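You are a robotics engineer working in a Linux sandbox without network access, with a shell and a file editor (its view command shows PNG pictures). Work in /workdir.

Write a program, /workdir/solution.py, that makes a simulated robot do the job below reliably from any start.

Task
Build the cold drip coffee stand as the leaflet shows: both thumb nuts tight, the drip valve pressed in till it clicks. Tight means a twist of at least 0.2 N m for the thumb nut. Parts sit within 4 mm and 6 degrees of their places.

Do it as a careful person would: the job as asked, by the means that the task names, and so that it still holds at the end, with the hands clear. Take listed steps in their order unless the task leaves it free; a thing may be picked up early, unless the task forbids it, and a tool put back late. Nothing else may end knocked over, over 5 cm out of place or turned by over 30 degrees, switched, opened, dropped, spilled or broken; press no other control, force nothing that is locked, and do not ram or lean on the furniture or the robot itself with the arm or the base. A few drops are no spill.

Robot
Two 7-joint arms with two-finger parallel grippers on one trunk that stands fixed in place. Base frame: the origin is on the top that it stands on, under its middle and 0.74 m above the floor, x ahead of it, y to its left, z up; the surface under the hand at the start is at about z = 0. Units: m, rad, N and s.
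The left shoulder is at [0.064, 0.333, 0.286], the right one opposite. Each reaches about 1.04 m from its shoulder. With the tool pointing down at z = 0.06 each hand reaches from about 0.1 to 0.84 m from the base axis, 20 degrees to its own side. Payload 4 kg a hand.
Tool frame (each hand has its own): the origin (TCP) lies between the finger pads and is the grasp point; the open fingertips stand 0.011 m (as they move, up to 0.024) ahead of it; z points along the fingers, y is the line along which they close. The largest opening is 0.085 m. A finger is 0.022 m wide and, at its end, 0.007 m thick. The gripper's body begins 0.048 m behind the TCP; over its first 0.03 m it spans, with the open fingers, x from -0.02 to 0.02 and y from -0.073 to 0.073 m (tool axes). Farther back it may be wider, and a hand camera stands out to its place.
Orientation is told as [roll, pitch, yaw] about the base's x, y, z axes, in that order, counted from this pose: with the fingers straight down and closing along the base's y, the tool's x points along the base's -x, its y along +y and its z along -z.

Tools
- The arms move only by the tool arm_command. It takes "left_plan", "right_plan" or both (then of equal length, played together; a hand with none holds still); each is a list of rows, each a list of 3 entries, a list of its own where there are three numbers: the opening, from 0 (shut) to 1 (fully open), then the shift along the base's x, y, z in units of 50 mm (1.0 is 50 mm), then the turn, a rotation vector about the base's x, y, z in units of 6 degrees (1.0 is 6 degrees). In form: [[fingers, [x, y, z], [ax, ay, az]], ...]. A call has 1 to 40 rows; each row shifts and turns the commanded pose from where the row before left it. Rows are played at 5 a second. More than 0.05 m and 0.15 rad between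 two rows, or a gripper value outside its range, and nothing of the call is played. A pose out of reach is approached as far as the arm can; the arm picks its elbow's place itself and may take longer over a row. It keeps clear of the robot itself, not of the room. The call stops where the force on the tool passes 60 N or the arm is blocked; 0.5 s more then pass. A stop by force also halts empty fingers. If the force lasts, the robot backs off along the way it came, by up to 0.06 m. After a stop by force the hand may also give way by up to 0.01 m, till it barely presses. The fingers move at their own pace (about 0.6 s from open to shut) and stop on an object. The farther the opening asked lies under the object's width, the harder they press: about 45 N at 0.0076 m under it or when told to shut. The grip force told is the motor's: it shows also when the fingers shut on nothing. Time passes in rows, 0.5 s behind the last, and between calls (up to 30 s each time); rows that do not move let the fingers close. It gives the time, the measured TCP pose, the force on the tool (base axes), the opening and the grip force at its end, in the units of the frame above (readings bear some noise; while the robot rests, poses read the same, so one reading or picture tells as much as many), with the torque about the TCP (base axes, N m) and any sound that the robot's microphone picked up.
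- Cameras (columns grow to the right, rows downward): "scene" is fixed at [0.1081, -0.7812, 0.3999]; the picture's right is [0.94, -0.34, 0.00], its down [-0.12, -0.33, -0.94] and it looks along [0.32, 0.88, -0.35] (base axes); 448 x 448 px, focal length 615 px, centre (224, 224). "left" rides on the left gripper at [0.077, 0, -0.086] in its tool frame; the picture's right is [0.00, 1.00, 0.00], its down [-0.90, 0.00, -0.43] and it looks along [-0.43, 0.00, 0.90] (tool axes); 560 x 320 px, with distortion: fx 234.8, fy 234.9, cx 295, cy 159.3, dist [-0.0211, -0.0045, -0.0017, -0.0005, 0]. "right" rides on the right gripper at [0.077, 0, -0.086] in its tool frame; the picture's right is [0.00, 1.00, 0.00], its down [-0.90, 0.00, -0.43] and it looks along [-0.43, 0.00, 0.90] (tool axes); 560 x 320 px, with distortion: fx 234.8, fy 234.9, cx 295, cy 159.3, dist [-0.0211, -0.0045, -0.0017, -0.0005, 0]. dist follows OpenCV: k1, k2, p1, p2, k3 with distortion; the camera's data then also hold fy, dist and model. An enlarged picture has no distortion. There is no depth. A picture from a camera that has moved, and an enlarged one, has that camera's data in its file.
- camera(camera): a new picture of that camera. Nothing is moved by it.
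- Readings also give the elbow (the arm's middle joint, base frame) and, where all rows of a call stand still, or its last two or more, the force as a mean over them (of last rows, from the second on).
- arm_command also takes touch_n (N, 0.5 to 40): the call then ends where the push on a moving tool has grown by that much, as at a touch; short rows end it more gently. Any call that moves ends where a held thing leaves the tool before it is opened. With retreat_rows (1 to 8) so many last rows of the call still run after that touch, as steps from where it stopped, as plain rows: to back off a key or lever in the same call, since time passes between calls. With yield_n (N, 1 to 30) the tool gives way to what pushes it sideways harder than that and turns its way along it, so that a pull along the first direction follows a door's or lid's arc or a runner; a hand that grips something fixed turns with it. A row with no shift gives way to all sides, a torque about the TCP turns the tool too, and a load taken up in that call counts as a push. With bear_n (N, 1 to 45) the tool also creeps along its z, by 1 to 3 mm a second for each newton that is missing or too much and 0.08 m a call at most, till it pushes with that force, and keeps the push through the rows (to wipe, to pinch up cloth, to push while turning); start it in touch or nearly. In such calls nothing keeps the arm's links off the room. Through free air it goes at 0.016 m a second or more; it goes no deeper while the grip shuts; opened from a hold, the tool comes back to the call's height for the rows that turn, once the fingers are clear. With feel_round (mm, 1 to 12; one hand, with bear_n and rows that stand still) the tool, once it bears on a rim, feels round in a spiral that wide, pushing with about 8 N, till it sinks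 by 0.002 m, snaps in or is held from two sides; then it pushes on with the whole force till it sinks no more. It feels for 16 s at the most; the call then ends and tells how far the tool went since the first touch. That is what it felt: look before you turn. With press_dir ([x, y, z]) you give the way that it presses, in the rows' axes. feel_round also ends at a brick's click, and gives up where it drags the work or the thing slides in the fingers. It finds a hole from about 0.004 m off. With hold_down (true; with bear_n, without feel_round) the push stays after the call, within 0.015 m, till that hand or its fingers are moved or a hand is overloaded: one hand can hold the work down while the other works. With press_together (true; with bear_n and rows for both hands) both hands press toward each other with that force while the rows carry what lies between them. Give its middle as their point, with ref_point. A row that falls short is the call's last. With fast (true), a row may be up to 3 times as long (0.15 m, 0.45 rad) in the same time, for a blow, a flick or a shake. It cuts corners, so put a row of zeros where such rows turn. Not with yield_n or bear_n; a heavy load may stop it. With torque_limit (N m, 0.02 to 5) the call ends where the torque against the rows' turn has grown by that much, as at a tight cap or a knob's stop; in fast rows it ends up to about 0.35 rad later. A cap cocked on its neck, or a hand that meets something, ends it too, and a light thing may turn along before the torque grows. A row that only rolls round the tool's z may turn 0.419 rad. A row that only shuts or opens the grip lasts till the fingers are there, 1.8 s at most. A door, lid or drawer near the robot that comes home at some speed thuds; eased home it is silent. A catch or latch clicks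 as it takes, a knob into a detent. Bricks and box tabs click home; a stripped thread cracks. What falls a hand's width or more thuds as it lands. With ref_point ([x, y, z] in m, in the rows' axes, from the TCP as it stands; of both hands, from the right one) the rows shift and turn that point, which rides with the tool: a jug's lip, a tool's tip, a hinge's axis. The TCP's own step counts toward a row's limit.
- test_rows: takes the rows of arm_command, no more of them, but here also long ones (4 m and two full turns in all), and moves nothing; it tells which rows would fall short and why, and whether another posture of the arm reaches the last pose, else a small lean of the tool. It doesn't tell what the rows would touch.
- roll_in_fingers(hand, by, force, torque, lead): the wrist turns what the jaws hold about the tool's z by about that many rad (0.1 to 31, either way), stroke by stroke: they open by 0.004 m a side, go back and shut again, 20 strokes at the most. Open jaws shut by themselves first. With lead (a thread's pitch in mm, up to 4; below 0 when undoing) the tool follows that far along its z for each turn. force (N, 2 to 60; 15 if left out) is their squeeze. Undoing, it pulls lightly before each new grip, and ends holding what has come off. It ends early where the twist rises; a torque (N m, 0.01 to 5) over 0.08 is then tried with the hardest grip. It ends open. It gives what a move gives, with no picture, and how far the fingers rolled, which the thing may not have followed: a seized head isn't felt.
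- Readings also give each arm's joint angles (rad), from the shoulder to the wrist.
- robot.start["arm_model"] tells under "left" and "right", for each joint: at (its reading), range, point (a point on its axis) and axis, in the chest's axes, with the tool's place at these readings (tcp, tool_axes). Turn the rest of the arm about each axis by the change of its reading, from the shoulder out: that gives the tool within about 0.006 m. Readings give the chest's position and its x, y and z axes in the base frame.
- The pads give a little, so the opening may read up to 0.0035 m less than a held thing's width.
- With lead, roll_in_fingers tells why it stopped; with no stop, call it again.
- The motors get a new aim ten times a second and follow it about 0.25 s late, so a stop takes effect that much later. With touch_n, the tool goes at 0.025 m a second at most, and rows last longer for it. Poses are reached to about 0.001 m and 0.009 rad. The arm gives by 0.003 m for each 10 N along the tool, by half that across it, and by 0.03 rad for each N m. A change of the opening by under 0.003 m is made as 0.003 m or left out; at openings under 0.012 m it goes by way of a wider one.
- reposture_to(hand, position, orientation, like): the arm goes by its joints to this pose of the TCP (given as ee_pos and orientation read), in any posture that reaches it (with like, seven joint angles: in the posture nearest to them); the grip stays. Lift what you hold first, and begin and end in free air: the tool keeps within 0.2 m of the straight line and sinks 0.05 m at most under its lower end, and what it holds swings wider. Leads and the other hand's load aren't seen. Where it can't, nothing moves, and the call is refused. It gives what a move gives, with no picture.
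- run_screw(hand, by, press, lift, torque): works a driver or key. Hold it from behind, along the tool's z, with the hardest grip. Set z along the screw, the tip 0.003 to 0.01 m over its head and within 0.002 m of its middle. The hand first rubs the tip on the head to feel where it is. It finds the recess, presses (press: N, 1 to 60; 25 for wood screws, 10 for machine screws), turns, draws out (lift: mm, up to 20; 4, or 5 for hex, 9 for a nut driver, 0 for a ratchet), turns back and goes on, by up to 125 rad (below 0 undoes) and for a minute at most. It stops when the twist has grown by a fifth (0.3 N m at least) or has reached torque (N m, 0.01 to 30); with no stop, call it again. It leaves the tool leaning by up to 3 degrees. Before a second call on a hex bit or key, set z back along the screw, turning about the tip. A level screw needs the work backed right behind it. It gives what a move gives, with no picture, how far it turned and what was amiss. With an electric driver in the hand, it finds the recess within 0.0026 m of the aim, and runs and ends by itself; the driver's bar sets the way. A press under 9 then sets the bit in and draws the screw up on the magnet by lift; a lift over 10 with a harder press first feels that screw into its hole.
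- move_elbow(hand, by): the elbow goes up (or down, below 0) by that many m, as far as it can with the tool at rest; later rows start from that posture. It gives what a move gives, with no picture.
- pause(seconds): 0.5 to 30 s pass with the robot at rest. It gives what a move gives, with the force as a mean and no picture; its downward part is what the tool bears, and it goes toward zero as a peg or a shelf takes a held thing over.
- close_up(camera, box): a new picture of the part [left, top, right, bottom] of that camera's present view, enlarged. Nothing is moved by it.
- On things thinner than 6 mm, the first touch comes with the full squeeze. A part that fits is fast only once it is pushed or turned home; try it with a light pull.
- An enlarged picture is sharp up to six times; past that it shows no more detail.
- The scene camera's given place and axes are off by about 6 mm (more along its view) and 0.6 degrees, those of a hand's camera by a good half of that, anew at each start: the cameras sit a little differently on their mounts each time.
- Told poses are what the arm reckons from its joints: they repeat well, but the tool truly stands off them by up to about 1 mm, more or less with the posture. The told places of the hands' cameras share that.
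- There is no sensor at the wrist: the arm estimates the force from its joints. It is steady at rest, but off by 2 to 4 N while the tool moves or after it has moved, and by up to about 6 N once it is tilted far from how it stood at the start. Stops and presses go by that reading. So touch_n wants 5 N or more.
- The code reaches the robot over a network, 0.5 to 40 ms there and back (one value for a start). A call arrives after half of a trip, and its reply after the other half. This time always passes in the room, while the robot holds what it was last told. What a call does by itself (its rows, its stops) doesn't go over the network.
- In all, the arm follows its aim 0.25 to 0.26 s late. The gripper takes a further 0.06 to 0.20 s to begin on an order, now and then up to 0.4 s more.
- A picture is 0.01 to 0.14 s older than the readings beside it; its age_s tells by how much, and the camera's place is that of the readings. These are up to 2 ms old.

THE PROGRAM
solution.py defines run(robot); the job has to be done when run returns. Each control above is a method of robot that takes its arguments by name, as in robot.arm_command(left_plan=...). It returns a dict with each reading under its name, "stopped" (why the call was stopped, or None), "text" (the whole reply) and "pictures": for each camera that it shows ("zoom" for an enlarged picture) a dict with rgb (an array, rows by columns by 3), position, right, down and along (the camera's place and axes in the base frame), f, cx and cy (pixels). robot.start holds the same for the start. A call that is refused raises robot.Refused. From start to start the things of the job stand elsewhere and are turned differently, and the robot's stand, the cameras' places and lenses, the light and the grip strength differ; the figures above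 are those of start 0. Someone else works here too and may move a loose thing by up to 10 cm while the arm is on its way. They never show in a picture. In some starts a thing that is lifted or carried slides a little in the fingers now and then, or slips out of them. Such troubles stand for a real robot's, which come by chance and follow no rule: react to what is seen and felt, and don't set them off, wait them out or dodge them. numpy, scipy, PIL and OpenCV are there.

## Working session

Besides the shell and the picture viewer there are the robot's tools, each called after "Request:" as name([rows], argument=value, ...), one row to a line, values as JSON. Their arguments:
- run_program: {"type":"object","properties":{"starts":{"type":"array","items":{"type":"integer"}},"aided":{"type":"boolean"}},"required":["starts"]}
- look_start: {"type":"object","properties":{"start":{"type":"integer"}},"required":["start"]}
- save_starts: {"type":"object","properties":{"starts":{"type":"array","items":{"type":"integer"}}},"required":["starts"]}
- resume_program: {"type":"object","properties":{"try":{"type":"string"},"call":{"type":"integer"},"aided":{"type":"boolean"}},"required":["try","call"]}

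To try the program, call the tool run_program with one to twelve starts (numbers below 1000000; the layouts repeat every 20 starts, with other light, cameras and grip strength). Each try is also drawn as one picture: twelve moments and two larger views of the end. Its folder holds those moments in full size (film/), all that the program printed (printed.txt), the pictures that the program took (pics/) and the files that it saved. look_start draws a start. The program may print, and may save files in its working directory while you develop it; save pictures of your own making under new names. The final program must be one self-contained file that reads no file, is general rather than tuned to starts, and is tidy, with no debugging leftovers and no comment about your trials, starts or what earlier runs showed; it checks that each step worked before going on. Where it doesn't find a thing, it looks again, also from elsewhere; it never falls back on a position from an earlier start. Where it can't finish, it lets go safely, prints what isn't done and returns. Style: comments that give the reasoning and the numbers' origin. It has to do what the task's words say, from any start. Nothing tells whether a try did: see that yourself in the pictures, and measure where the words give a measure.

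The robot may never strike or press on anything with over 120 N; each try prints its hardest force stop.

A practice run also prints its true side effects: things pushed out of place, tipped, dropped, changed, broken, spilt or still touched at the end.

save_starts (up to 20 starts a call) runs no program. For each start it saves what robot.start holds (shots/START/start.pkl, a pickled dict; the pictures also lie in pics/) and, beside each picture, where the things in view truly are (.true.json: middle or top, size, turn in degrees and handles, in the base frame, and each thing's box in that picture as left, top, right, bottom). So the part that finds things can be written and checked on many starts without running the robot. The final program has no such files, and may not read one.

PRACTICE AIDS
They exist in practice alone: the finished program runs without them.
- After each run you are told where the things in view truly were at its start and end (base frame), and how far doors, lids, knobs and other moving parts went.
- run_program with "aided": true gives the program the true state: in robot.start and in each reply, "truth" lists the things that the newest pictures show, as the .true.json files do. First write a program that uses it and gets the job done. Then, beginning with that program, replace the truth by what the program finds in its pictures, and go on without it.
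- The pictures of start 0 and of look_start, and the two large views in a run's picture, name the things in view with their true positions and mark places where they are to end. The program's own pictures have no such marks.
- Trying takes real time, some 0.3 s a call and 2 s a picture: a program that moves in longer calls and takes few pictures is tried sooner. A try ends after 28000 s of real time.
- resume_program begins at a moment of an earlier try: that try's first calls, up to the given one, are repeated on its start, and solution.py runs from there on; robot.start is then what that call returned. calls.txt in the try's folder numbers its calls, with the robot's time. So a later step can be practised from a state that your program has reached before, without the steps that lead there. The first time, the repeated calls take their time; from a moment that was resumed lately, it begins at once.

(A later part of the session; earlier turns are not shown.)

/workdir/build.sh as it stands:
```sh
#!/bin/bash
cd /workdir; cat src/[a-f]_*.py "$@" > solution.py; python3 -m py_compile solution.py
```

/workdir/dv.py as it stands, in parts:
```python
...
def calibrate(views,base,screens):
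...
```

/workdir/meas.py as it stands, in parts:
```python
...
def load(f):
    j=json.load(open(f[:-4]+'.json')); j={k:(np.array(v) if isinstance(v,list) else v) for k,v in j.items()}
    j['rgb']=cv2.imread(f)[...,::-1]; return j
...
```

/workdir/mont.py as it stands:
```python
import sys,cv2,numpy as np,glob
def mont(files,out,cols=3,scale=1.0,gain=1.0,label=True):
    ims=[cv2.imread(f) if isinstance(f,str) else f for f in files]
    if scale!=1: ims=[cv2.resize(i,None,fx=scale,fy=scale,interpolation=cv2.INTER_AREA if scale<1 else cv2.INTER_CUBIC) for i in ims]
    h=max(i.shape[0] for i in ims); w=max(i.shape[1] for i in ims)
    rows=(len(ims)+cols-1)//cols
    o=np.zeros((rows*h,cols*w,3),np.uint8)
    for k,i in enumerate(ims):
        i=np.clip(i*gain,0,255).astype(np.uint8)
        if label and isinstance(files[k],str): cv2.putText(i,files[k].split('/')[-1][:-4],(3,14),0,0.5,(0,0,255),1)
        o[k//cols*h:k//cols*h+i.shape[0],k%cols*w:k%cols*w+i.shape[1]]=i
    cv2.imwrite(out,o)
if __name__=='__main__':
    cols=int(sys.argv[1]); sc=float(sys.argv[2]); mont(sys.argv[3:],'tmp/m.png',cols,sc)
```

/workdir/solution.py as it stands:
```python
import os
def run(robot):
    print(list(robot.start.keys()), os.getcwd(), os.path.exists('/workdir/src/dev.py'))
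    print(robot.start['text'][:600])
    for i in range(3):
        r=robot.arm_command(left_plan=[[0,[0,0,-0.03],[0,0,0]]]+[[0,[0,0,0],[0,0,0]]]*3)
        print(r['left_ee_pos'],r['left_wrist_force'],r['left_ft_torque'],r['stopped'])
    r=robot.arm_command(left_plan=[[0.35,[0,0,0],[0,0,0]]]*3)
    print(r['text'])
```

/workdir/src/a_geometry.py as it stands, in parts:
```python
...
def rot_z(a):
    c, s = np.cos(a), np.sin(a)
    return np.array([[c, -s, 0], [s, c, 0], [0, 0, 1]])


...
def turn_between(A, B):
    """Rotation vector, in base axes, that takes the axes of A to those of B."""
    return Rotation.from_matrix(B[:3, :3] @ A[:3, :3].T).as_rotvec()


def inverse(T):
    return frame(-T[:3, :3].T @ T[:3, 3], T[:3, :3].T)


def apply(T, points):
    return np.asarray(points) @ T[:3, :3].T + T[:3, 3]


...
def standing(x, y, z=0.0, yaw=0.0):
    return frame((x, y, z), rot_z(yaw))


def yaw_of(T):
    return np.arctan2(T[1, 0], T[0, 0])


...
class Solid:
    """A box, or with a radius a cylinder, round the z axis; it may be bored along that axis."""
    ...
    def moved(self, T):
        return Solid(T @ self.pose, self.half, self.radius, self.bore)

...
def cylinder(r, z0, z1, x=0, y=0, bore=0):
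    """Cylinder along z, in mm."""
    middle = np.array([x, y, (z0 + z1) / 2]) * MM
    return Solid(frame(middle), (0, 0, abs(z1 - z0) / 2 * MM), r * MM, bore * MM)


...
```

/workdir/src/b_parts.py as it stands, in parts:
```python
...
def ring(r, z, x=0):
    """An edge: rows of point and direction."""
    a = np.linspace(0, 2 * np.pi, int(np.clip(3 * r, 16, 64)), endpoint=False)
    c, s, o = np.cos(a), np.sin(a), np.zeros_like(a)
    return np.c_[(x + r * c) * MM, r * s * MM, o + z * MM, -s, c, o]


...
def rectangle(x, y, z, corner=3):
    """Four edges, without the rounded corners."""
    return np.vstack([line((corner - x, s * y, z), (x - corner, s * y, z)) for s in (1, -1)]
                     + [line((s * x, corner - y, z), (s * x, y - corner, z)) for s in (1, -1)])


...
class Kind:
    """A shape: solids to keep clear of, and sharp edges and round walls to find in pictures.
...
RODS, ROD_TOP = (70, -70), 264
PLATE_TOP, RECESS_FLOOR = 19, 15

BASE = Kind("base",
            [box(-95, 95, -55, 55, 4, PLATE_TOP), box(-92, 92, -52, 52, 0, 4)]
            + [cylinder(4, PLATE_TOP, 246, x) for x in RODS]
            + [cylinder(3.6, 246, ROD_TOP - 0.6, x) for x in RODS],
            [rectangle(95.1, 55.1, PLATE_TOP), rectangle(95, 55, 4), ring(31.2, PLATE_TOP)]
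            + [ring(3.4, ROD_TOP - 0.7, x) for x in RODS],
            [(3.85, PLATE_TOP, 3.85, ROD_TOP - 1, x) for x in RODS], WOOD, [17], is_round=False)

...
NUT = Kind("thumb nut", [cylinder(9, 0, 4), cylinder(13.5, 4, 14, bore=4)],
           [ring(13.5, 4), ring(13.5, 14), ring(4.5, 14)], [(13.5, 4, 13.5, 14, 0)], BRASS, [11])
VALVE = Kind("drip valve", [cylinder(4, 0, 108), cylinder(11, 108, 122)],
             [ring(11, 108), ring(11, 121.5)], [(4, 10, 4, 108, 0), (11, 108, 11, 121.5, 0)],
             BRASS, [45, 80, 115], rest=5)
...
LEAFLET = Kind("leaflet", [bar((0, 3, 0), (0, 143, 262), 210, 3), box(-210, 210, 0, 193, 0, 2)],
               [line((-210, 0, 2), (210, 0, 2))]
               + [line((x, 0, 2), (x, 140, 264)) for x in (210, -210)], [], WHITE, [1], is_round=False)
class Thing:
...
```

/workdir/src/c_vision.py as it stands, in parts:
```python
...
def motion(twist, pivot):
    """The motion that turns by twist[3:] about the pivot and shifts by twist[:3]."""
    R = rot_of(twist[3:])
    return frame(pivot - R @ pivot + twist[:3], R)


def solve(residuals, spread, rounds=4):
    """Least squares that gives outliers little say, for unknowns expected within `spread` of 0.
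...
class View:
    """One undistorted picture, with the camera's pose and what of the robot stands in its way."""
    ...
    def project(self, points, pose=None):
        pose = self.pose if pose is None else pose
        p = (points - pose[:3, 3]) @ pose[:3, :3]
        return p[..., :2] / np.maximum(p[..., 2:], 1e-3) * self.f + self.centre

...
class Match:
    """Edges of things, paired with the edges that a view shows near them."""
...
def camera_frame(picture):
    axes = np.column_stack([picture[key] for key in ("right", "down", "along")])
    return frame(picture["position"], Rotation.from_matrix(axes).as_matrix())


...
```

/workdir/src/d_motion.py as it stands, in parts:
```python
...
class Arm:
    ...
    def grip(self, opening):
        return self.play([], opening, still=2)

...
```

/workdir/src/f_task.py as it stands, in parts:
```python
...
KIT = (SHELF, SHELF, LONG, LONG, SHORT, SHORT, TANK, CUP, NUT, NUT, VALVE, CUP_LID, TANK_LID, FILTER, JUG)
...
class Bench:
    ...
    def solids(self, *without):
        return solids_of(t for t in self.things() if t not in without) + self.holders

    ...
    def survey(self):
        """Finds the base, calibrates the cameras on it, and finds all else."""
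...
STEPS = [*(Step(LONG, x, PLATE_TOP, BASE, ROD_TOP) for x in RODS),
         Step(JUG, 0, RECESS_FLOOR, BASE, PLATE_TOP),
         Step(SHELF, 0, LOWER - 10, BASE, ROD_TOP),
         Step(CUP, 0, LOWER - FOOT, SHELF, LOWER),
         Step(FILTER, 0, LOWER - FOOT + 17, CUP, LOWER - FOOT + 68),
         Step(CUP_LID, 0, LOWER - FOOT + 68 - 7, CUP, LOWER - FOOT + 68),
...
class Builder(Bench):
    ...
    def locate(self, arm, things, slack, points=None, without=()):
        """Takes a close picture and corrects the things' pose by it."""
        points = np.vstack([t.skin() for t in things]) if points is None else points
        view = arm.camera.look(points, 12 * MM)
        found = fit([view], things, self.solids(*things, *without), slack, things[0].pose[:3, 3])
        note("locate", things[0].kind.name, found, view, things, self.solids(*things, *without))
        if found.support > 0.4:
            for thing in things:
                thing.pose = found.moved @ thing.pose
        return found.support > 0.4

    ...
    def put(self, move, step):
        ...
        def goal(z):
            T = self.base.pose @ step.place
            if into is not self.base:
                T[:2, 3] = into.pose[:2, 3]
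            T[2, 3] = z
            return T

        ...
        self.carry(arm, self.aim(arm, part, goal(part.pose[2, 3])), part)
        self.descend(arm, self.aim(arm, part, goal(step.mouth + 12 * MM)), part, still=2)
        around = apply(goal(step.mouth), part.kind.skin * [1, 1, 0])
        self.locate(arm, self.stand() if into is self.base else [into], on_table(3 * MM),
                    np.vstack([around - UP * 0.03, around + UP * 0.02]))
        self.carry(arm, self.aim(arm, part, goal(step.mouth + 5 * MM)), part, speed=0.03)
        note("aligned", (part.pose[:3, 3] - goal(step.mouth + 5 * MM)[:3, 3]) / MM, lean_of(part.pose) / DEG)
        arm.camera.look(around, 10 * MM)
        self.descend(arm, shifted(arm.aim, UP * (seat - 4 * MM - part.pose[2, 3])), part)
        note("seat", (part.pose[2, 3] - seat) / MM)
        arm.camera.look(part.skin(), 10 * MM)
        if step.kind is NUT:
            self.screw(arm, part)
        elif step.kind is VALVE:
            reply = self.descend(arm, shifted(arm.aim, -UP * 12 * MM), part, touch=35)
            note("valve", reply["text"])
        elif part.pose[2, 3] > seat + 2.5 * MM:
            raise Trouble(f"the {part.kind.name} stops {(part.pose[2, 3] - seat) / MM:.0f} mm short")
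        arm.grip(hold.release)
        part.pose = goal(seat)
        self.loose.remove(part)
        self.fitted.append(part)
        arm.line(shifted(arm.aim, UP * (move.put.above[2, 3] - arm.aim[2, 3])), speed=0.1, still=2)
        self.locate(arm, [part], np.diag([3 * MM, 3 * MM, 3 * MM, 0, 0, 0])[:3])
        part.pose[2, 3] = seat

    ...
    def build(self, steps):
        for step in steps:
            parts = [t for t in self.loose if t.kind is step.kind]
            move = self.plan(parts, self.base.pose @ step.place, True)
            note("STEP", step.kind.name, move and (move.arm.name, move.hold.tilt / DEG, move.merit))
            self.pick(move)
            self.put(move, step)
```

View /workdir/tmp/m.png

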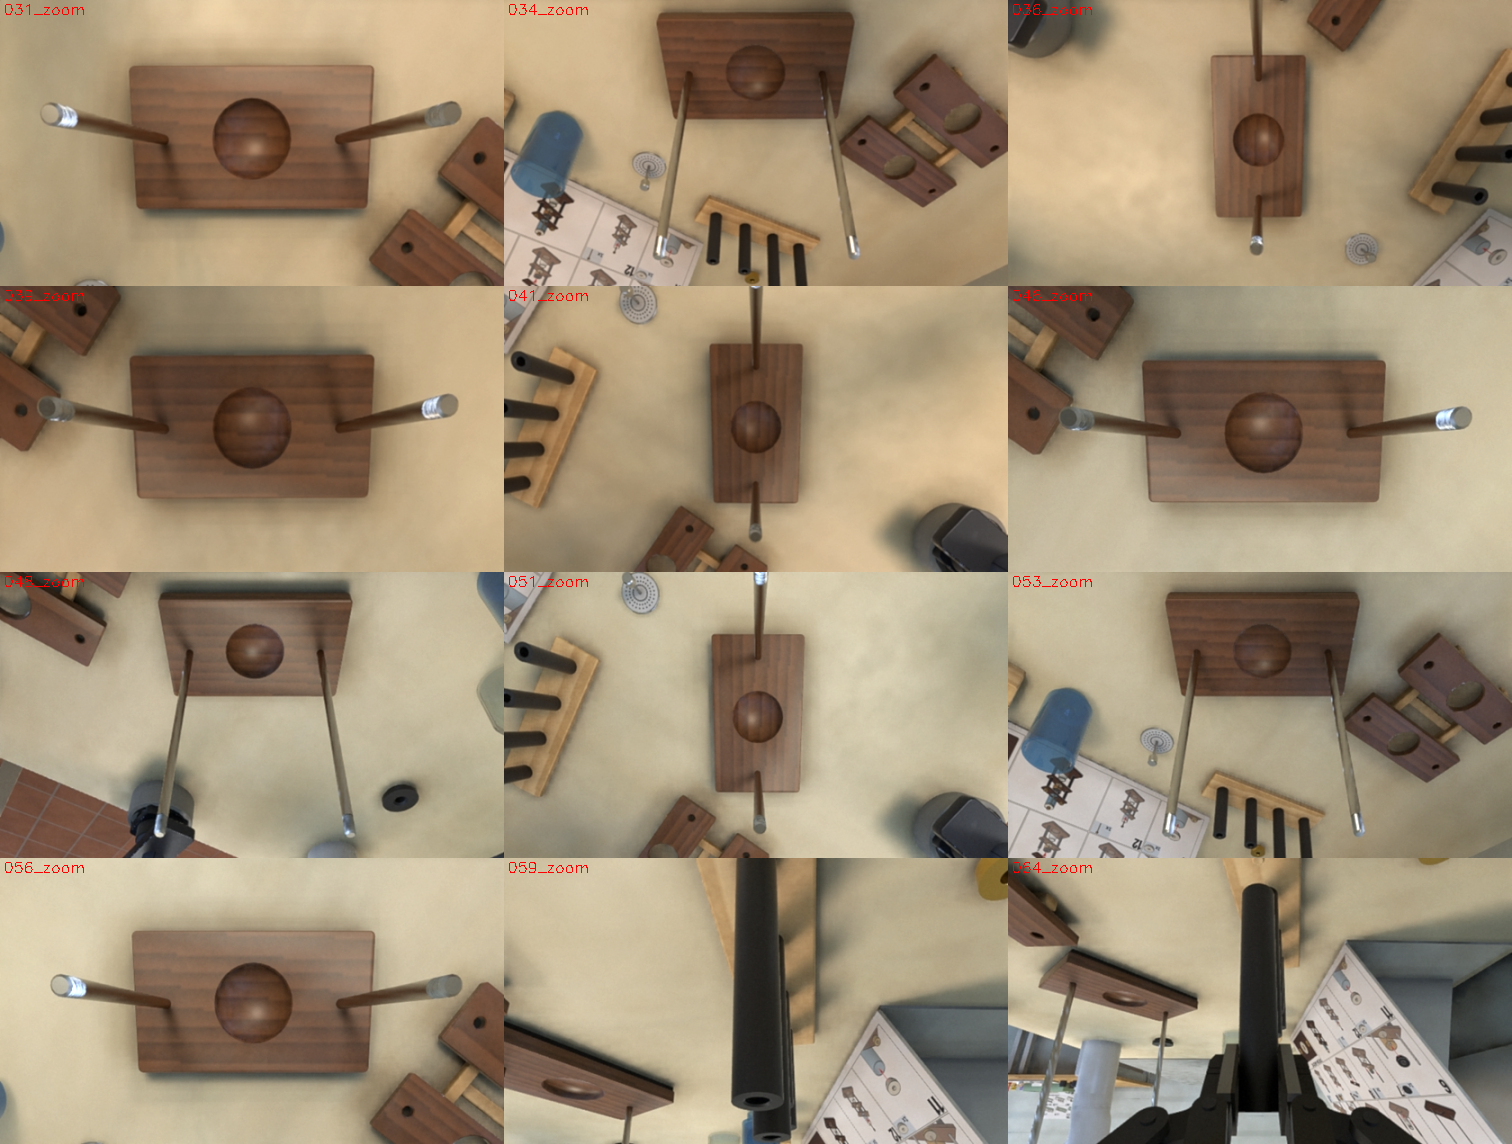

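```bash
cd /workdir && cat > tmp/t_cal3.py <<'E'
exec(open('/workdir/dv.py').read())
import json
def loadview(f):
    j=json.load(open(f[:-4]+'.json')); j['rgb']=cv2.imread(f)[...,::-1]
    return View(j,camera_frame(j),[])
names='hx hy zt rr zr zb rt ztop rw rth xs'.split()
q0=np.array([95,55,20,31,22,4,3.4,263.3,3.9,3.8,70.])
def groups(q):
    hx,hy,zt,rr,zr,zb,rt,ztop,rw,rth,xs=q
    return [rectangle(hx,hy,zt),rectangle(hx,hy,zb),ring(rr,zr),ring(rt,ztop,xs),ring(rt,ztop,-xs)],[(rw,22,rw,246,x) for x in (xs,-xs)]+[(rth,247,rth,263,x) for x in (xs,-xs)]
def mk(q):
    e,w=groups(q)
    return Kind("base",[box(-95, 95, -55, 55, 4, 19.5)]+[cylinder(3.3, 18, 263, x) for x in (70,-70)],e,w,WOOD,[17],is_round=False)
def deform(L,dq):
    L=L.copy(); d=dict(zip(names,dq))
    top=abs(L[:,2]-20)<1e-3; bot=abs(L[:,2]-4)<1e-3; rec=(abs(L[:,2]-22)<1e-3)&(np.hypot(L[:,0],L[:,1])<33)
    pl=top|bot
    ex=pl&(abs(abs(L[:,0])-95)<0.01); ey=pl&(abs(abs(L[:,1])-55)<0.01)
    rodtop=abs(L[:,2]-263.3)<1e-3; wall=(L[:,2]>22.1)&(L[:,2]<246); th=(L[:,2]>246.5)&(L[:,2]<263.1)
    L[ex,0]+=np.sign(L[ex,0])*d['hx']; L[ey,1]+=np.sign(L[ey,1])*d['hy']; L[top,2]+=d['zt']; L[bot,2]+=d['zb']
    L[rec,:2]*=1+d['rr']/31; L[rec,2]+=d['zr']
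    for m,k,r in ((rodtop,'rt',3.4),(wall,'rw',3.9),(th,'rth',3.8)):
        c=np.c_[np.sign(L[m,0])*70,np.zeros(m.sum())]; L[m,:2]=c*(1+d['xs']/70)+(L[m,:2]-c)*(1+d[k]/r)
    L[rodtop,2]+=d['ztop']
    return L
def do(vs,pose,prior):
    base=Thing(mk(q0),pose)
    p,err,ms,r=calibrate(vs,base,[])
    B=motion(np.array([p[6],p[7],0,0,0,p[8]]),base.pose[:3,3])@base.pose
    for v in vs: v.pose=v.pose@motion(p[:6],np.zeros(3))
    ms=[Match(v,[Thing(base.kind,B)],[],0.8*MM) for v in vs]
    Ls=[apply(inverse(B),m.points)/MM for m in ms]; n=len(q0)
    def res(x):
        E=motion(x[:6],np.zeros(3)); Bm=motion(np.array([x[6],x[7],0,0,0,x[8]]),B[:3,3])
        return np.concatenate([((m.view.project(apply(motion(np.r_[x[9+n+3*i:12+n+3*i],0,0,0],B[:3,3])@Bm@B,deform(L,x[9:9+n])*MM),m.view.pose@E)-m.found)*m.normals).sum(1)*m.weight for i,(m,L) in enumerate(zip(ms,Ls))])
    x,e=solve(res,np.r_[[3*MM]*3,[0.35*DEG]*3,10*MM,10*MM,3*DEG,prior,[0.1*MM]*(3*len(vs))],6)
    return np.r_[q0+x[9:9+n],(p[:6]+x[:6])/MM,np.median(abs(res(x)))],e
if __name__=='__main__':
    f=sorted(glob.glob('runs/012_start24/pics/*zoom.png'))
    print(names)
    for fs in (f[8:13],f[13:18]):
        for prior in ([1,1,3,1,3,3,1,1e-3,1,1,1e-3],[1,1,3,1,1e-3,3,1,1e-3,1,1,1e-3],[1,1,3,1,3,3,1,2,1,1,1]):
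            o,e=do([loadview(x) for x in fs],standing(.3029,.0504,0,128.08*DEG),prior)
            print(o); print('   ',e[9:9+len(q0)],e[:6]/MM)
E
python3 tmp/t_cal3.py
```

```text
['hx', 'hy', 'zt', 'rr', 'zr', 'zb', 'rt', 'ztop', 'rw', 'rth', 'xs']
[ 94.764  55.032  21.107  31.016  22.358   7.169   3.321 263.3     3.752   3.942  70.      2.497   1.941   5.269  -3.107  -3.737   3.737   0.477]
    [0.06  0.045 0.208 0.035 0.263 0.264 0.043 0.001 0.016 0.042 0.001] [0.084 0.083 0.137 0.17  0.277 0.551]
[ 94.784  55.044  21.016  31.041  22.      7.081   3.321 263.3     3.752   3.942  70.      2.496   1.938   5.266  -3.099  -3.736   3.752   0.479]
    [0.056 0.044 0.187 0.03  0.001 0.248 0.043 0.001 0.016 0.042 0.001] [0.084 0.083 0.137 0.169 0.277 0.55 ]
[ 94.296  54.758  21.476  30.864  22.682   7.499   3.314 262.346   3.735   3.924  69.686   2.493   1.431   7.031  -3.077  -3.74    3.733   0.479]
    [0.269 0.159 0.343 0.093 0.373 0.381 0.044 0.469 0.019 0.043 0.192] [0.084 0.291 0.973 0.17  0.277 0.548]
[ 94.757  55.017  22.692  31.03   23.43    2.85    3.772 263.3     3.797   4.016  70.     -1.025  -0.511  -0.061  -3.848  -0.664  -0.833   0.417]
    [0.052 0.045 0.169 0.032 0.183 0.27  0.044 0.001 0.015 0.038 0.001] [0.103 0.087 0.127 0.171 0.313 0.422]
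[ 94.846  55.055  22.16   31.132  22.      2.115   3.725 263.3     3.798   4.017  70.     -1.021  -0.564  -0.005  -3.619  -0.65   -0.904   0.423]
    [0.049 0.044 0.148 0.031 0.001 0.253 0.046 0.001 0.015 0.038 0.001] [0.104 0.085 0.127 0.167 0.315 0.423]
[ 94.335  54.771  23.564  30.892  24.267   3.69    3.323 264.307   3.78    3.999  69.678  -1.012  -0.708   1.142  -3.813  -0.665  -0.884   0.407]
    [0.239 0.144 0.303 0.083 0.303 0.373 0.049 0.381 0.018 0.039 0.168] [0.104 0.26  0.89  0.174 0.314 0.42 ]
```

```bash
cd /workdir && python3 - <<'E'
import re
s=open('src/b_parts.py').read()
s=s.replace("PLATE_TOP, RECESS_FLOOR = 19, 15","PLATE_TOP, RECESS_FLOOR = 22, 18")
s=s.replace("""[box(-95, 95, -55, 55, 4, PLATE_TOP), box(-92, 92, -52, 52, 0, 4)]""","""[box(-95, 95, -55, 55, 0, PLATE_TOP - 0.7)]""")
s=s.replace("""[rectangle(95.1, 55.1, PLATE_TOP), rectangle(95, 55, 4), ring(31.2, PLATE_TOP)]
            + [ring(3.4, ROD_TOP - 0.7, x) for x in RODS],""","""[rectangle(94.8, 55, PLATE_TOP - 0.6), ring(31.05, PLATE_TOP)]
            + [ring(3.55, ROD_TOP - 0.4, x) for x in RODS],""")
s=s.replace("[(3.85, PLATE_TOP, 3.85, ROD_TOP - 1, x) for x in RODS]","[(3.8, PLATE_TOP, 3.8, 246, x) for x in RODS]\n            + [(4, 247, 4, ROD_TOP - 1, x) for x in RODS]")
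open('src/b_parts.py','w').write(s)
E
cat > src/dev.py <<'E'

# ---- development only
import pickle, time, traceback, sys, os, glob
np.set_printoptions(precision=2, suppress=True, linewidth=200)
LOG=[]; _n=[0]; CALLS=[0]
KINDS={k.name:k for k in (BASE,LEAFLET,*KIT)}
def _draw(view,things,screens,name):
    k=2
    im=cv2.resize(np.clip(view.rgb[...,::-1],0,255).astype(np.uint8),None,fx=k,fy=k,interpolation=cv2.INTER_CUBIC)
    m=Match(view,things,screens,0.6*MM)
    for p,c in zip(view.project(m.points),m.clear):
        cv2.circle(im,tuple(np.round(((p+0.5)*k-0.5)*16).astype(int)),20,(0,int(255*min(1,c*1.5)),int(255*(1-c))),-1,cv2.LINE_AA,4)
    cv2.imwrite(name,im,[cv2.IMWRITE_JPEG_QUALITY,88])
def _ps(ss): return [(s.pose,s.half,s.radius,s.bore) for s in ss]
def _pack(v): return dict(rgb=v.rgb.astype(np.uint8),f=v.f,cx=v.centre[0],cy=v.centre[1],pose=v.pose,robot=_ps(v.robot))
def note(tag,*a):
    if tag in ('locate','in_hand'):
        name,f,view,things,screens=a[:5]; _n[0]+=1
        P=things[0].pose; Q=f.moved@P; d=(Q[:3,3]-P[:3,3])/MM; w=turn_between(P,Q)/DEG
        tool=None
        if len(a)>5:
            tool=a[5].pose; h=np.arctan2(tool[1,1],tool[0,1])-np.pi/2; R=rot_z(h); d=d@R; w=w@R
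        print(f'  #{_n[0]} {tag} {name}: sup {f.support:.2f} n {f.points} shift {d} turn {w}')
        _draw(view,[Thing(t.kind,f.moved@t.pose) for t in things],screens,f'v{_n[0]:03d}_{tag}.jpg')
        LOG.append(dict(n=_n[0],tag=tag,view=_pack(view),things=[(t.kind.name,t.pose.copy()) for t in things],screens=_ps(screens),moved=f.moved,tool=tool))
    elif tag=='STATE':
        b,k=a; T=lambda t:(t.kind.name,t.pose)
        pickle.dump(dict(base=T(b.base),leaflet=T(b.leaflet),loose=[T(t) for t in b.loose],fitted=[T(t) for t in b.fitted],holders=_ps(b.holders),table=_ps([b.table]),
            arms=[(x.aim,x.opening,x.camera.error,x.camera.mount,x.camera.picture) for x in b.arms],calls=CALLS[0]),open(f'state{k}.pkl','wb'))
        print(f'== state {k} at call {CALLS[0]}')
    else: print(('' if tag=='STEP' else '  ')+tag,*[f'{x:.2f}' if isinstance(x,(float,np.floating)) else x for x in a])
class Counting:
    def __init__(s,r): s.r=r; s.Refused=r.Refused; s.start=r.start
    def __getattr__(s,n):
        def f(**k):
            CALLS[0]+=1; x=getattr(s.r,n)(**k)
            for key in x:
                if 'sound' in key or 'heard' in key or 'microphone' in key: print('   SOUND',key,x[key])
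            return x
        return f
def run(robot):
    robot=Counting(robot); first=0
    cfg=eval(open('/workdir/tmp/resume.txt').read() or 'None')
    if robot.start['clock']>0:
        folder,first=cfg
        st=pickle.load(open(f'/workdir/runs/{folder}/state{first}.pkl','rb')); CALLS[0]=st['calls']
        robot.start=dict(robot.start); robot.start['pictures']={h:a[4] for h,a in zip(HANDS,st['arms'])}
    b=Builder(robot)
    try:
        if robot.start['clock']>0:
            T=lambda t:Thing(KINDS[t[0]],t[1])
            b.base,b.leaflet,b.loose,b.fitted=T(st['base']),T(st['leaflet']),[T(t) for t in st['loose']],[T(t) for t in st['fitted']]
            b.holders=[Solid(*s) for s in st['holders']]; b.table=Solid(*st['table'][0])
            for x,a in zip(b.arms,st['arms']): x.aim,x.opening,x.camera.error,x.camera.mount=a[:4]
        else:
            b.survey()
            print('cal',[(a.camera.error[:3,3]/MM,turn_between(np.eye(4),a.camera.error)/MM) for a in b.arms],b.base.pose[:2,3]/MM,yaw_of(b.base.pose)/DEG)
        for k in range(first,len(STEPS)):
            note('STATE',b,k)
            b.build(STEPS[k:k+1])
    except Exception as e:
        traceback.print_exc(file=sys.stdout)
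    pickle.dump(LOG,open('log.pkl','wb'))
E
echo None > tmp/resume.txt
python3 - <<'E'
s=open('/workdir/src/f_task.py').read()
s=s.replace('''note("locate", things[0].kind.name, found, view, things, self.solids(*things, *without))''','''note("locate", things[0].kind.name, found, view, things, self.solids(*things, *without), arm)''')
s=s.replace('''elif part.pose[2, 3] > seat + 2.5 * MM:''','''elif part.pose[2, 3] > seat + 4.5 * MM:''')
s=s.replace('''        arm.grip(hold.release)
        part.pose = goal(seat)''','''        seat = part.pose[2, 3] if step.kind not in (NUT, VALVE) else seat
        arm.grip(hold.release)
        part.pose = goal(seat)''')
s=s.replace("seat - 4 * MM - part.pose[2, 3]","seat - 8 * MM - part.pose[2, 3]")
open('/workdir/src/f_task.py','w').write(s)
E
./build.sh src/dev.py
```

```text
(no output)
```

Request:
run_program(starts=[24])

```text
start 24: the program ran to its end; ended at 132 s after 49 calls; force stops 0; side effects: none; picture: runs/014_start24/film.png
truly, at the start (base frame, m): stand base middle [0.303, 0.05, 0.132], turned 128.0 degrees; long sleeve middle [0.501, 0.295, 0.07], turned -82.0 degrees; short sleeve middle [0.516, 0.196, 0.053], turned -82.0 degrees; stand shelf middle [0.2, 0.274, 0.017], turned -88.0 degrees; long sleeve middle [0.508, 0.245, 0.07], turned -82.0 degrees; short sleeve middle [0.523, 0.146, 0.053], turned -82.0 degrees; stand shelf middle [0.29, 0.277, 0.017], turned -88.0 degrees; coffee jug middle [0.446, -0.214, 0.046], turned -177.0 degrees; grounds cup middle [0.588, -0.418, 0.034], turned -112.0 degrees; water tank middle [0.509, -0.089, 0.051], turned 88.0 degrees; steel filter middle [0.503, 0.024, 0.023], turned 47.0 degrees; cup lid middle [0.246, -0.284, 0.008],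 turned -118.0 degrees; tank lid middle [0.441, -0.35, 0.008], turned 135.0 degrees; thumb nut middle [0.573, 0.498, 0.007], turned 93.0 degrees; thumb nut middle [0.622, 0.291, 0.007], turned -69.0 degrees; drip valve middle [0.529, -0.175, 0.066], turned -94.0 degrees
truly, at the end (base frame, m): stand base middle [0.303, 0.05, 0.132], turned 128.0 degrees; long sleeve middle [0.501, 0.294, 0.07], turned -69.0 degrees; short sleeve middle [0.516, 0.196, 0.053], turned -81.0 degrees; stand shelf middle [0.2, 0.274, 0.017], turned -88.0 degrees; long sleeve middle [0.508, 0.245, 0.07], turned -81.0 degrees; short sleeve middle [0.523, 0.146, 0.053], turned -81.0 degrees; stand shelf middle [0.29, 0.277, 0.017], turned -88.0 degrees; coffee jug middle [0.446, -0.214, 0.046], turned -177.0 degrees; grounds cup middle [0.588, -0.418, 0.034], turned -112.0 degrees; water tank middle [0.509, -0.089, 0.051], turned 88.0 degrees; steel filter middle [0.503, 0.024, 0.023], turned 47.0 degrees; cup lid middle [0.246, -0.284, 0.008], turned -118.0 degrees; tank lid middle [0.441, -0.35, 0.008], turned 135.0 degrees; thumb nut middle [0.573, 0.498, 0.007], turned 93.0 degrees; thumb nut middle [0.622, 0.291, 0.007], turned -69.0 degrees; drip valve middle [0.529, -0.175, 0.066], turned -94.0 degrees
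  detect base [0.3  0.05] 0.55
  detect leaflet [ 0.59 -0.04] 0.56
  detect shelf [0.2  0.27] 0.66
  detect shelf [0.29 0.28] 0.63
  detect long sleeve [0.5  0.29] 0.71
  detect long sleeve [0.51 0.25] 0.72
  detect short sleeve [0.52 0.15] 0.71
  detect short sleeve [0.52 0.2 ] 0.69
  detect water tank [ 0.51 -0.09] 0.42
  detect grounds cup [ 0.59 -0.42] 0.49
  detect thumb nut [0.57 0.5 ] 0.73
  detect thumb nut [0.62 0.29] 0.72
  detect drip valve [ 0.53 -0.18] 0.46
  detect cup lid [ 0.25 -0.28] 0.79
  detect tank lid [ 0.44 -0.35] 0.75
  detect filter [0.5  0.02] 0.64
  detect jug [ 0.45 -0.21] 0.40
cal [(array([-1.67, -1.29,  0.14]), array([-3.47, -0.91, -0.37])), (array([1.53, 2.57, 4.86]), array([-2.9 , -3.25,  3.78]))] [302.87  50.57] 128.0579691494486
== state 0 at call 43
STEP long sleeve ('left', 45.0, 1.0)
  #1 locate long sleeve: sup 0.90 n 108 shift [0.41 0.56 0.  ] turn [0. 0. 0.]
  descend None [0.66 0.38 0.03] [ 1.3  0.6 -0.3]
  grip 18.90 [1.3 0.9 1.3]
Traceback (most recent call last):
  File "solution.py", line 1423, in run
    b.build(STEPS[k:k+1])
    ~~~~~~~^^^^^^^^^^^^^^
  File "solution.py", line 1362, in build
    self.pick(move)
    ~~~~~~~~~^^^^^^
  File "solution.py", line 1296, in pick
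    self.carry(arm, moved @ move.pick.above, part, speed=0.1)
    ~~~~~~~~~~^^^^^^^^^^^^^^^^^^^^^^^^^^^^^^^^^^^^^^^^^^^^^^^
  File "solution.py", line 1265, in carry
    raise Trouble(reply["stopped"])
<run_path>.Trouble: stopped in row 4 (left hand): the held thing left the tool; the commanded pose is now the measured one
```

```bash
cd /workdir && ls runs/014_start24/film runs/014_start24/pics | tail -22 | tr '\n' ' '; tail -7 runs/014_start24/calls.txt
```

```text
031_zoom.json 031_zoom.png 034_zoom.json 034_zoom.png 036_zoom.json 036_zoom.png 039_zoom.json 039_zoom.png 041_zoom.json 041_zoom.png 046_zoom.json 046_zoom.png 048_zoom.json 048_zoom.png 051_zoom.json 051_zoom.png 053_zoom.json 053_zoom.png 056_zoom.json 056_zoom.png 059_zoom.json 059_zoom.png 43 102.2 s close_up
44 126.0 s arm_command
45 126.1 s close_up
46 126.9 s arm_command
47 129.7 s arm_command
48 131.1 s arm_command
49 132.2 s arm_command
```

View /workdir/runs/014_start24/film.png

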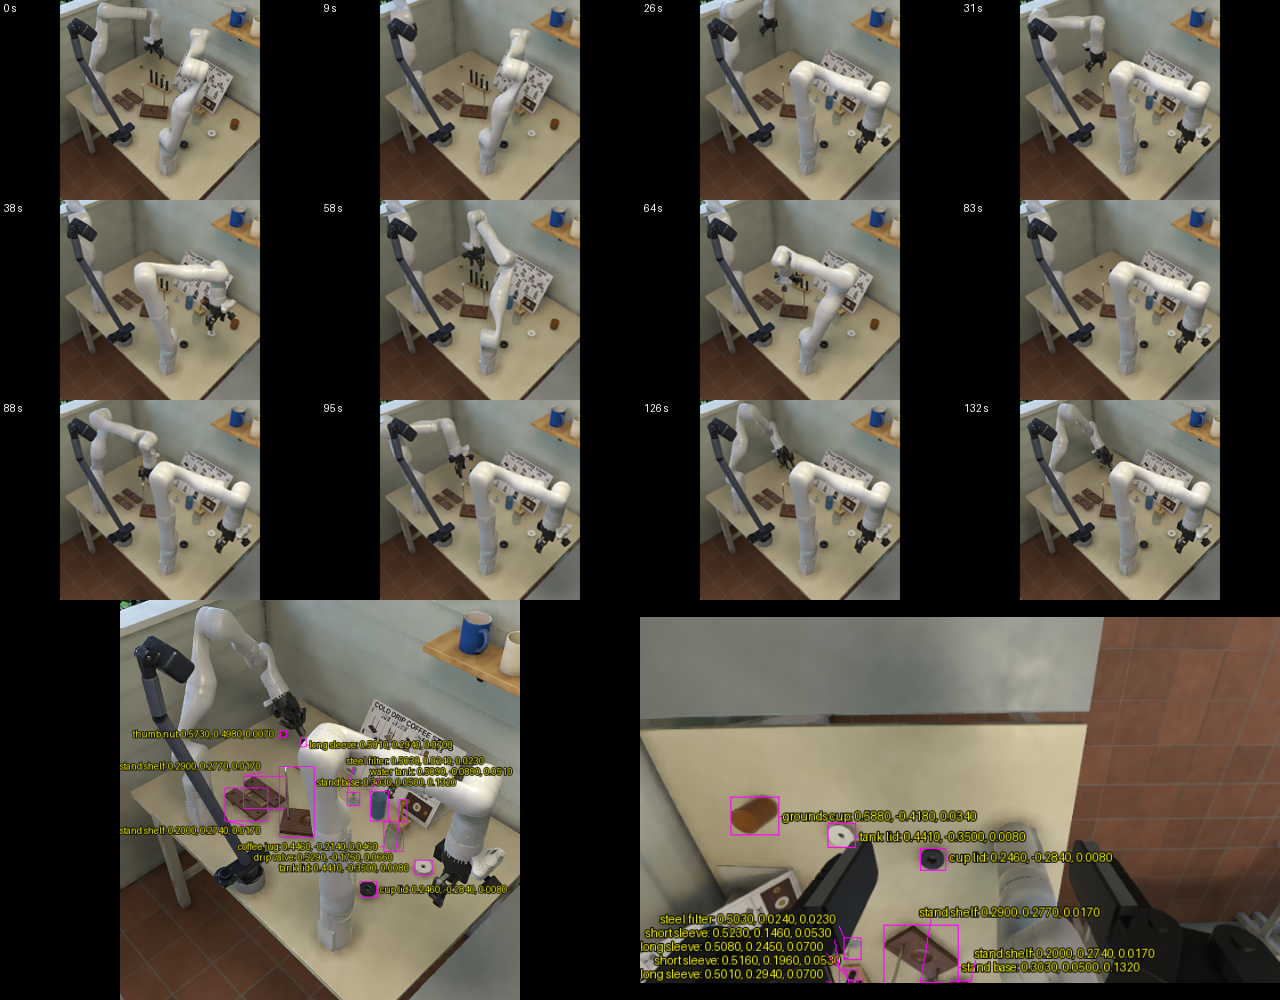

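```bash
cd /workdir && cat > solution.py <<'E'
import os
def run(robot):
    print(robot.start['text'][:900])
    r=robot.camera(camera='left')
    r=robot.pause(seconds=1); print(r['left_gripper_width'],r['left_finger_force'])
E
```

```text
(no output)
```

Request:
resume_program(try="014_start24", call=49)

```text
start 24: the program ran to its end; ended at 134 s after 2 calls; force stops 0; side effects: none; picture: runs/015_start24/film.png
truly, at the start (base frame, m): stand base middle [0.303, 0.05, 0.132], turned 128.0 degrees; long sleeve middle [0.501, 0.295, 0.07], turned -82.0 degrees; short sleeve middle [0.516, 0.196, 0.053], turned -82.0 degrees; stand shelf middle [0.2, 0.274, 0.017], turned -88.0 degrees; long sleeve middle [0.508, 0.245, 0.07], turned -82.0 degrees; short sleeve middle [0.523, 0.146, 0.053], turned -82.0 degrees; stand shelf middle [0.29, 0.277, 0.017], turned -88.0 degrees; coffee jug middle [0.446, -0.214, 0.046], turned -177.0 degrees; grounds cup middle [0.588, -0.418, 0.034], turned -112.0 degrees; water tank middle [0.509, -0.089, 0.051], turned 88.0 degrees; steel filter middle [0.503, 0.024, 0.023], turned 47.0 degrees; cup lid middle [0.246, -0.284, 0.008], turned -118.0 degrees; tank lid middle [0.441, -0.35, 0.008], turned 135.0 degrees; thumb nut middle [0.573, 0.498, 0.007], turned 93.0 degrees; thumb nut middle [0.622, 0.291, 0.007], turned -69.0 degrees; drip valve middle [0.529, -0.175, 0.066], turned -94.0 degrees
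truly, at the end (base frame, m): stand base middle [0.303, 0.05, 0.132], turned 128.0 degrees; long sleeve middle [0.501, 0.294, 0.07], turned -69.0 degrees; short sleeve middle [0.516, 0.196, 0.053], turned -81.0 degrees; stand shelf middle [0.2, 0.274, 0.017], turned -88.0 degrees; long sleeve middle [0.508, 0.245, 0.07], turned -81.0 degrees; short sleeve middle [0.523, 0.146, 0.053], turned -81.0 degrees; stand shelf middle [0.29, 0.277, 0.017], turned -88.0 degrees; coffee jug middle [0.446, -0.214, 0.046], turned -177.0 degrees; grounds cup middle [0.588, -0.418, 0.034], turned -112.0 degrees; water tank middle [0.509, -0.089, 0.051], turned 88.0 degrees; steel filter middle [0.503, 0.024, 0.023], turned 47.0 degrees; cup lid middle [0.246, -0.284, 0.008], turned -118.0 degrees; tank lid middle [0.441, -0.35, 0.008], turned 135.0 degrees; thumb nut middle [0.573, 0.498, 0.007], turned 93.0 degrees; thumb nut middle [0.622, 0.291, 0.007], turned -69.0 degrees; drip valve middle [0.529, -0.175, 0.066], turned -94.0 degrees
clock: 132.2
left_ee_pos: [0.5016, 0.3021, 0.1696]
left_orientation: [-0.002, -0.785, -1.569]
left_wrist_force: [0.0, -2.8, -0.9]
left_ft_torque: [0.23, 0.1, 0.01]
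left_gripper_width: 0.0
left_finger_force: 28.4
left_joint angles: [-0.461, 0.677, -0.077, 1.698, -0.714, 1.225, -0.77]
left_elbow: [0.294, 0.4519, 0.6139]
right_ee_pos: [0.1409, -0.5996, 0.4198]
right_orientation: [-0.002, -0.001, 1.567]
right_wrist_force: [0.2, 0.7, -0.5]
right_ft_torque: [-0.03, -0.01, -0.11]
right_gripper_width: 0.0852
right_finger_force: 0.1
right_joint angles: [-0.895, -0.091, 0.347, 1.58, 0.028, 1.649, -0.332]
right_elbow: [0.033, -0.3061, 0.7051]
left joints allow a turn about the tool's z of: [5.411, -2.443]
chest position: [-0.0, -0.0, 0.2857]
chest axes: [[1.0, 0.0, 0.0], [0.0, 1.0, 0.0], [0.0, 0.0, 1.0]]
stopped in row 4 (left hand): the held thing left the tool; the commanded pose is now the measu
0.0 28.3
```

```bash
cd /workdir && grep -h -i -o "fell short.\{0,200\}\|falls short.\{0,200\}\|out of reach.\{0,200\}" runs/*/printed.txt | sort | uniq -c | head; cat tmp/t_plan.py; git add -A src build.sh dv.py >/dev/null 2>&1; git commit -qm "draft" ; git log --oneline | head -3
```

```text
exec(open('/workdir/dv.py').read())
exec(open('/workdir/src/d_motion.py').read()); exec(open('/workdir/src/e_plan.py').read())
class R: start=_st
L,Rr=Arm(R,'left'),Arm(R,'right'); L.other=Rr; Rr.other=L
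for a,s in ((L,1),(Rr,-1)):
    a.pose=a.aim=tool_pose((0.12,s*0.62,0.42),-s*90*DEG); a.angles=a.chain.angles(a.pose); a.elbow=a.chain.forward(a.angles)[1]
P=19
STEPS=[(LONG,70,P),(LONG,-70,P),(JUG,0,15),(SHELF,0,P+120),(CUP,0,P+116.5),(FILTER,0,P+133.5),(CUP_LID,0,P+177.5),(SHORT,70,P+130),(SHORT,-70,P+130),(SHELF,0,P+215),(NUT,70,P+225),(NUT,-70,P+225),(TANK,0,P+211.5),(TANK_LID,0,P+305.5),(VALVE,0,P+220)]
import os
def world(s):
    fn=f'/workdir/tmp/world_{s}.pkl'
    if not os.path.exists(fn):
        vs,th=calibrated(s,('wide','zoom')); found=[]
        fixed=[cylinder(52,0,335,60,330),cylinder(52,0,335,60,-330),cylinder(50,0,135)]; tab=table_top(vs)
        for kind in (BASE,LEAFLET,SHELF,SHELF,LONG,LONG,SHORT,SHORT,TANK,CUP,NUT,NUT,VALVE,CUP_LID,TANK_LID,FILTER,JUG): found.append(detect(vs,kind,found,tab,fixed)[0])
        pickle.dump([(t.kind.name,t.pose) for t in found],open(fn,'wb'))
    K={k.name:k for k in list(KN.values())+[LEAFLET]}
    return [Thing(K[n],p) for n,p in pickle.load(open(fn,'rb'))]
if __name__=='__main__':
  for s in map(int,sys.argv[1:]):
    th=world(s); base=th[0]; placed=[]; txt=''; t0=time.time()
    holders=[{LONG:cylinder(32,-10,0),SHORT:cylinder(32,-10,0),SHELF:box(-51,51,-45,45,-12,0),VALVE:cylinder(40,-5,27)}[t.kind].moved(t.pose) for t in th if t.kind.rest]
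    for kind,x,z in STEPS:
        goal=Thing(kind,base.pose@frame((x*MM,0,z*MM)))
        top=max(s.high[2] for s in solids_of([base]+placed))
        best=None
        for k,hold in enumerate(HOLDS[kind]):
            for arm in (L,Rr):
                for t in [t for t in th if t.kind is kind and t not in placed]:
                    floor=best[0] if best else 0.0
                    sol=solids_of(o for o in th if o is not t)+holders
                    a=best_stance(arm,hold,t,sol,0.04,hold.opening,floor)
                    if not a: continue
                    b=best_stance(arm,hold,goal,sol,top+0.025-z*MM,hold.width+(3 if kind is FILTER else 10)*MM,floor)
                    if b: best=(min(a.merit,b.merit),arm,hold,t,a,b)
            if best and best[0]>=0.8: break
        t=best[3] if best else [t for t in th if t.kind is kind and t not in placed][0]
        t.pose=goal.pose; placed.append(t)
        txt+=f' {kind.name[:5]}:'+(f'{best[1].name[0]}{best[2].tilt/DEG:.0f}'+(f'/{best[2].aside/MM:.0f}' if kind is SHELF else '')+('' if best[0]>=0.8 else f'({best[4].merit:.1f},{best[5].merit:.1f})') if best else 'NONE')
    print(s,round(time.time()-t0),txt,flush=True)bash: git: command not found
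bash: git: command not found
```

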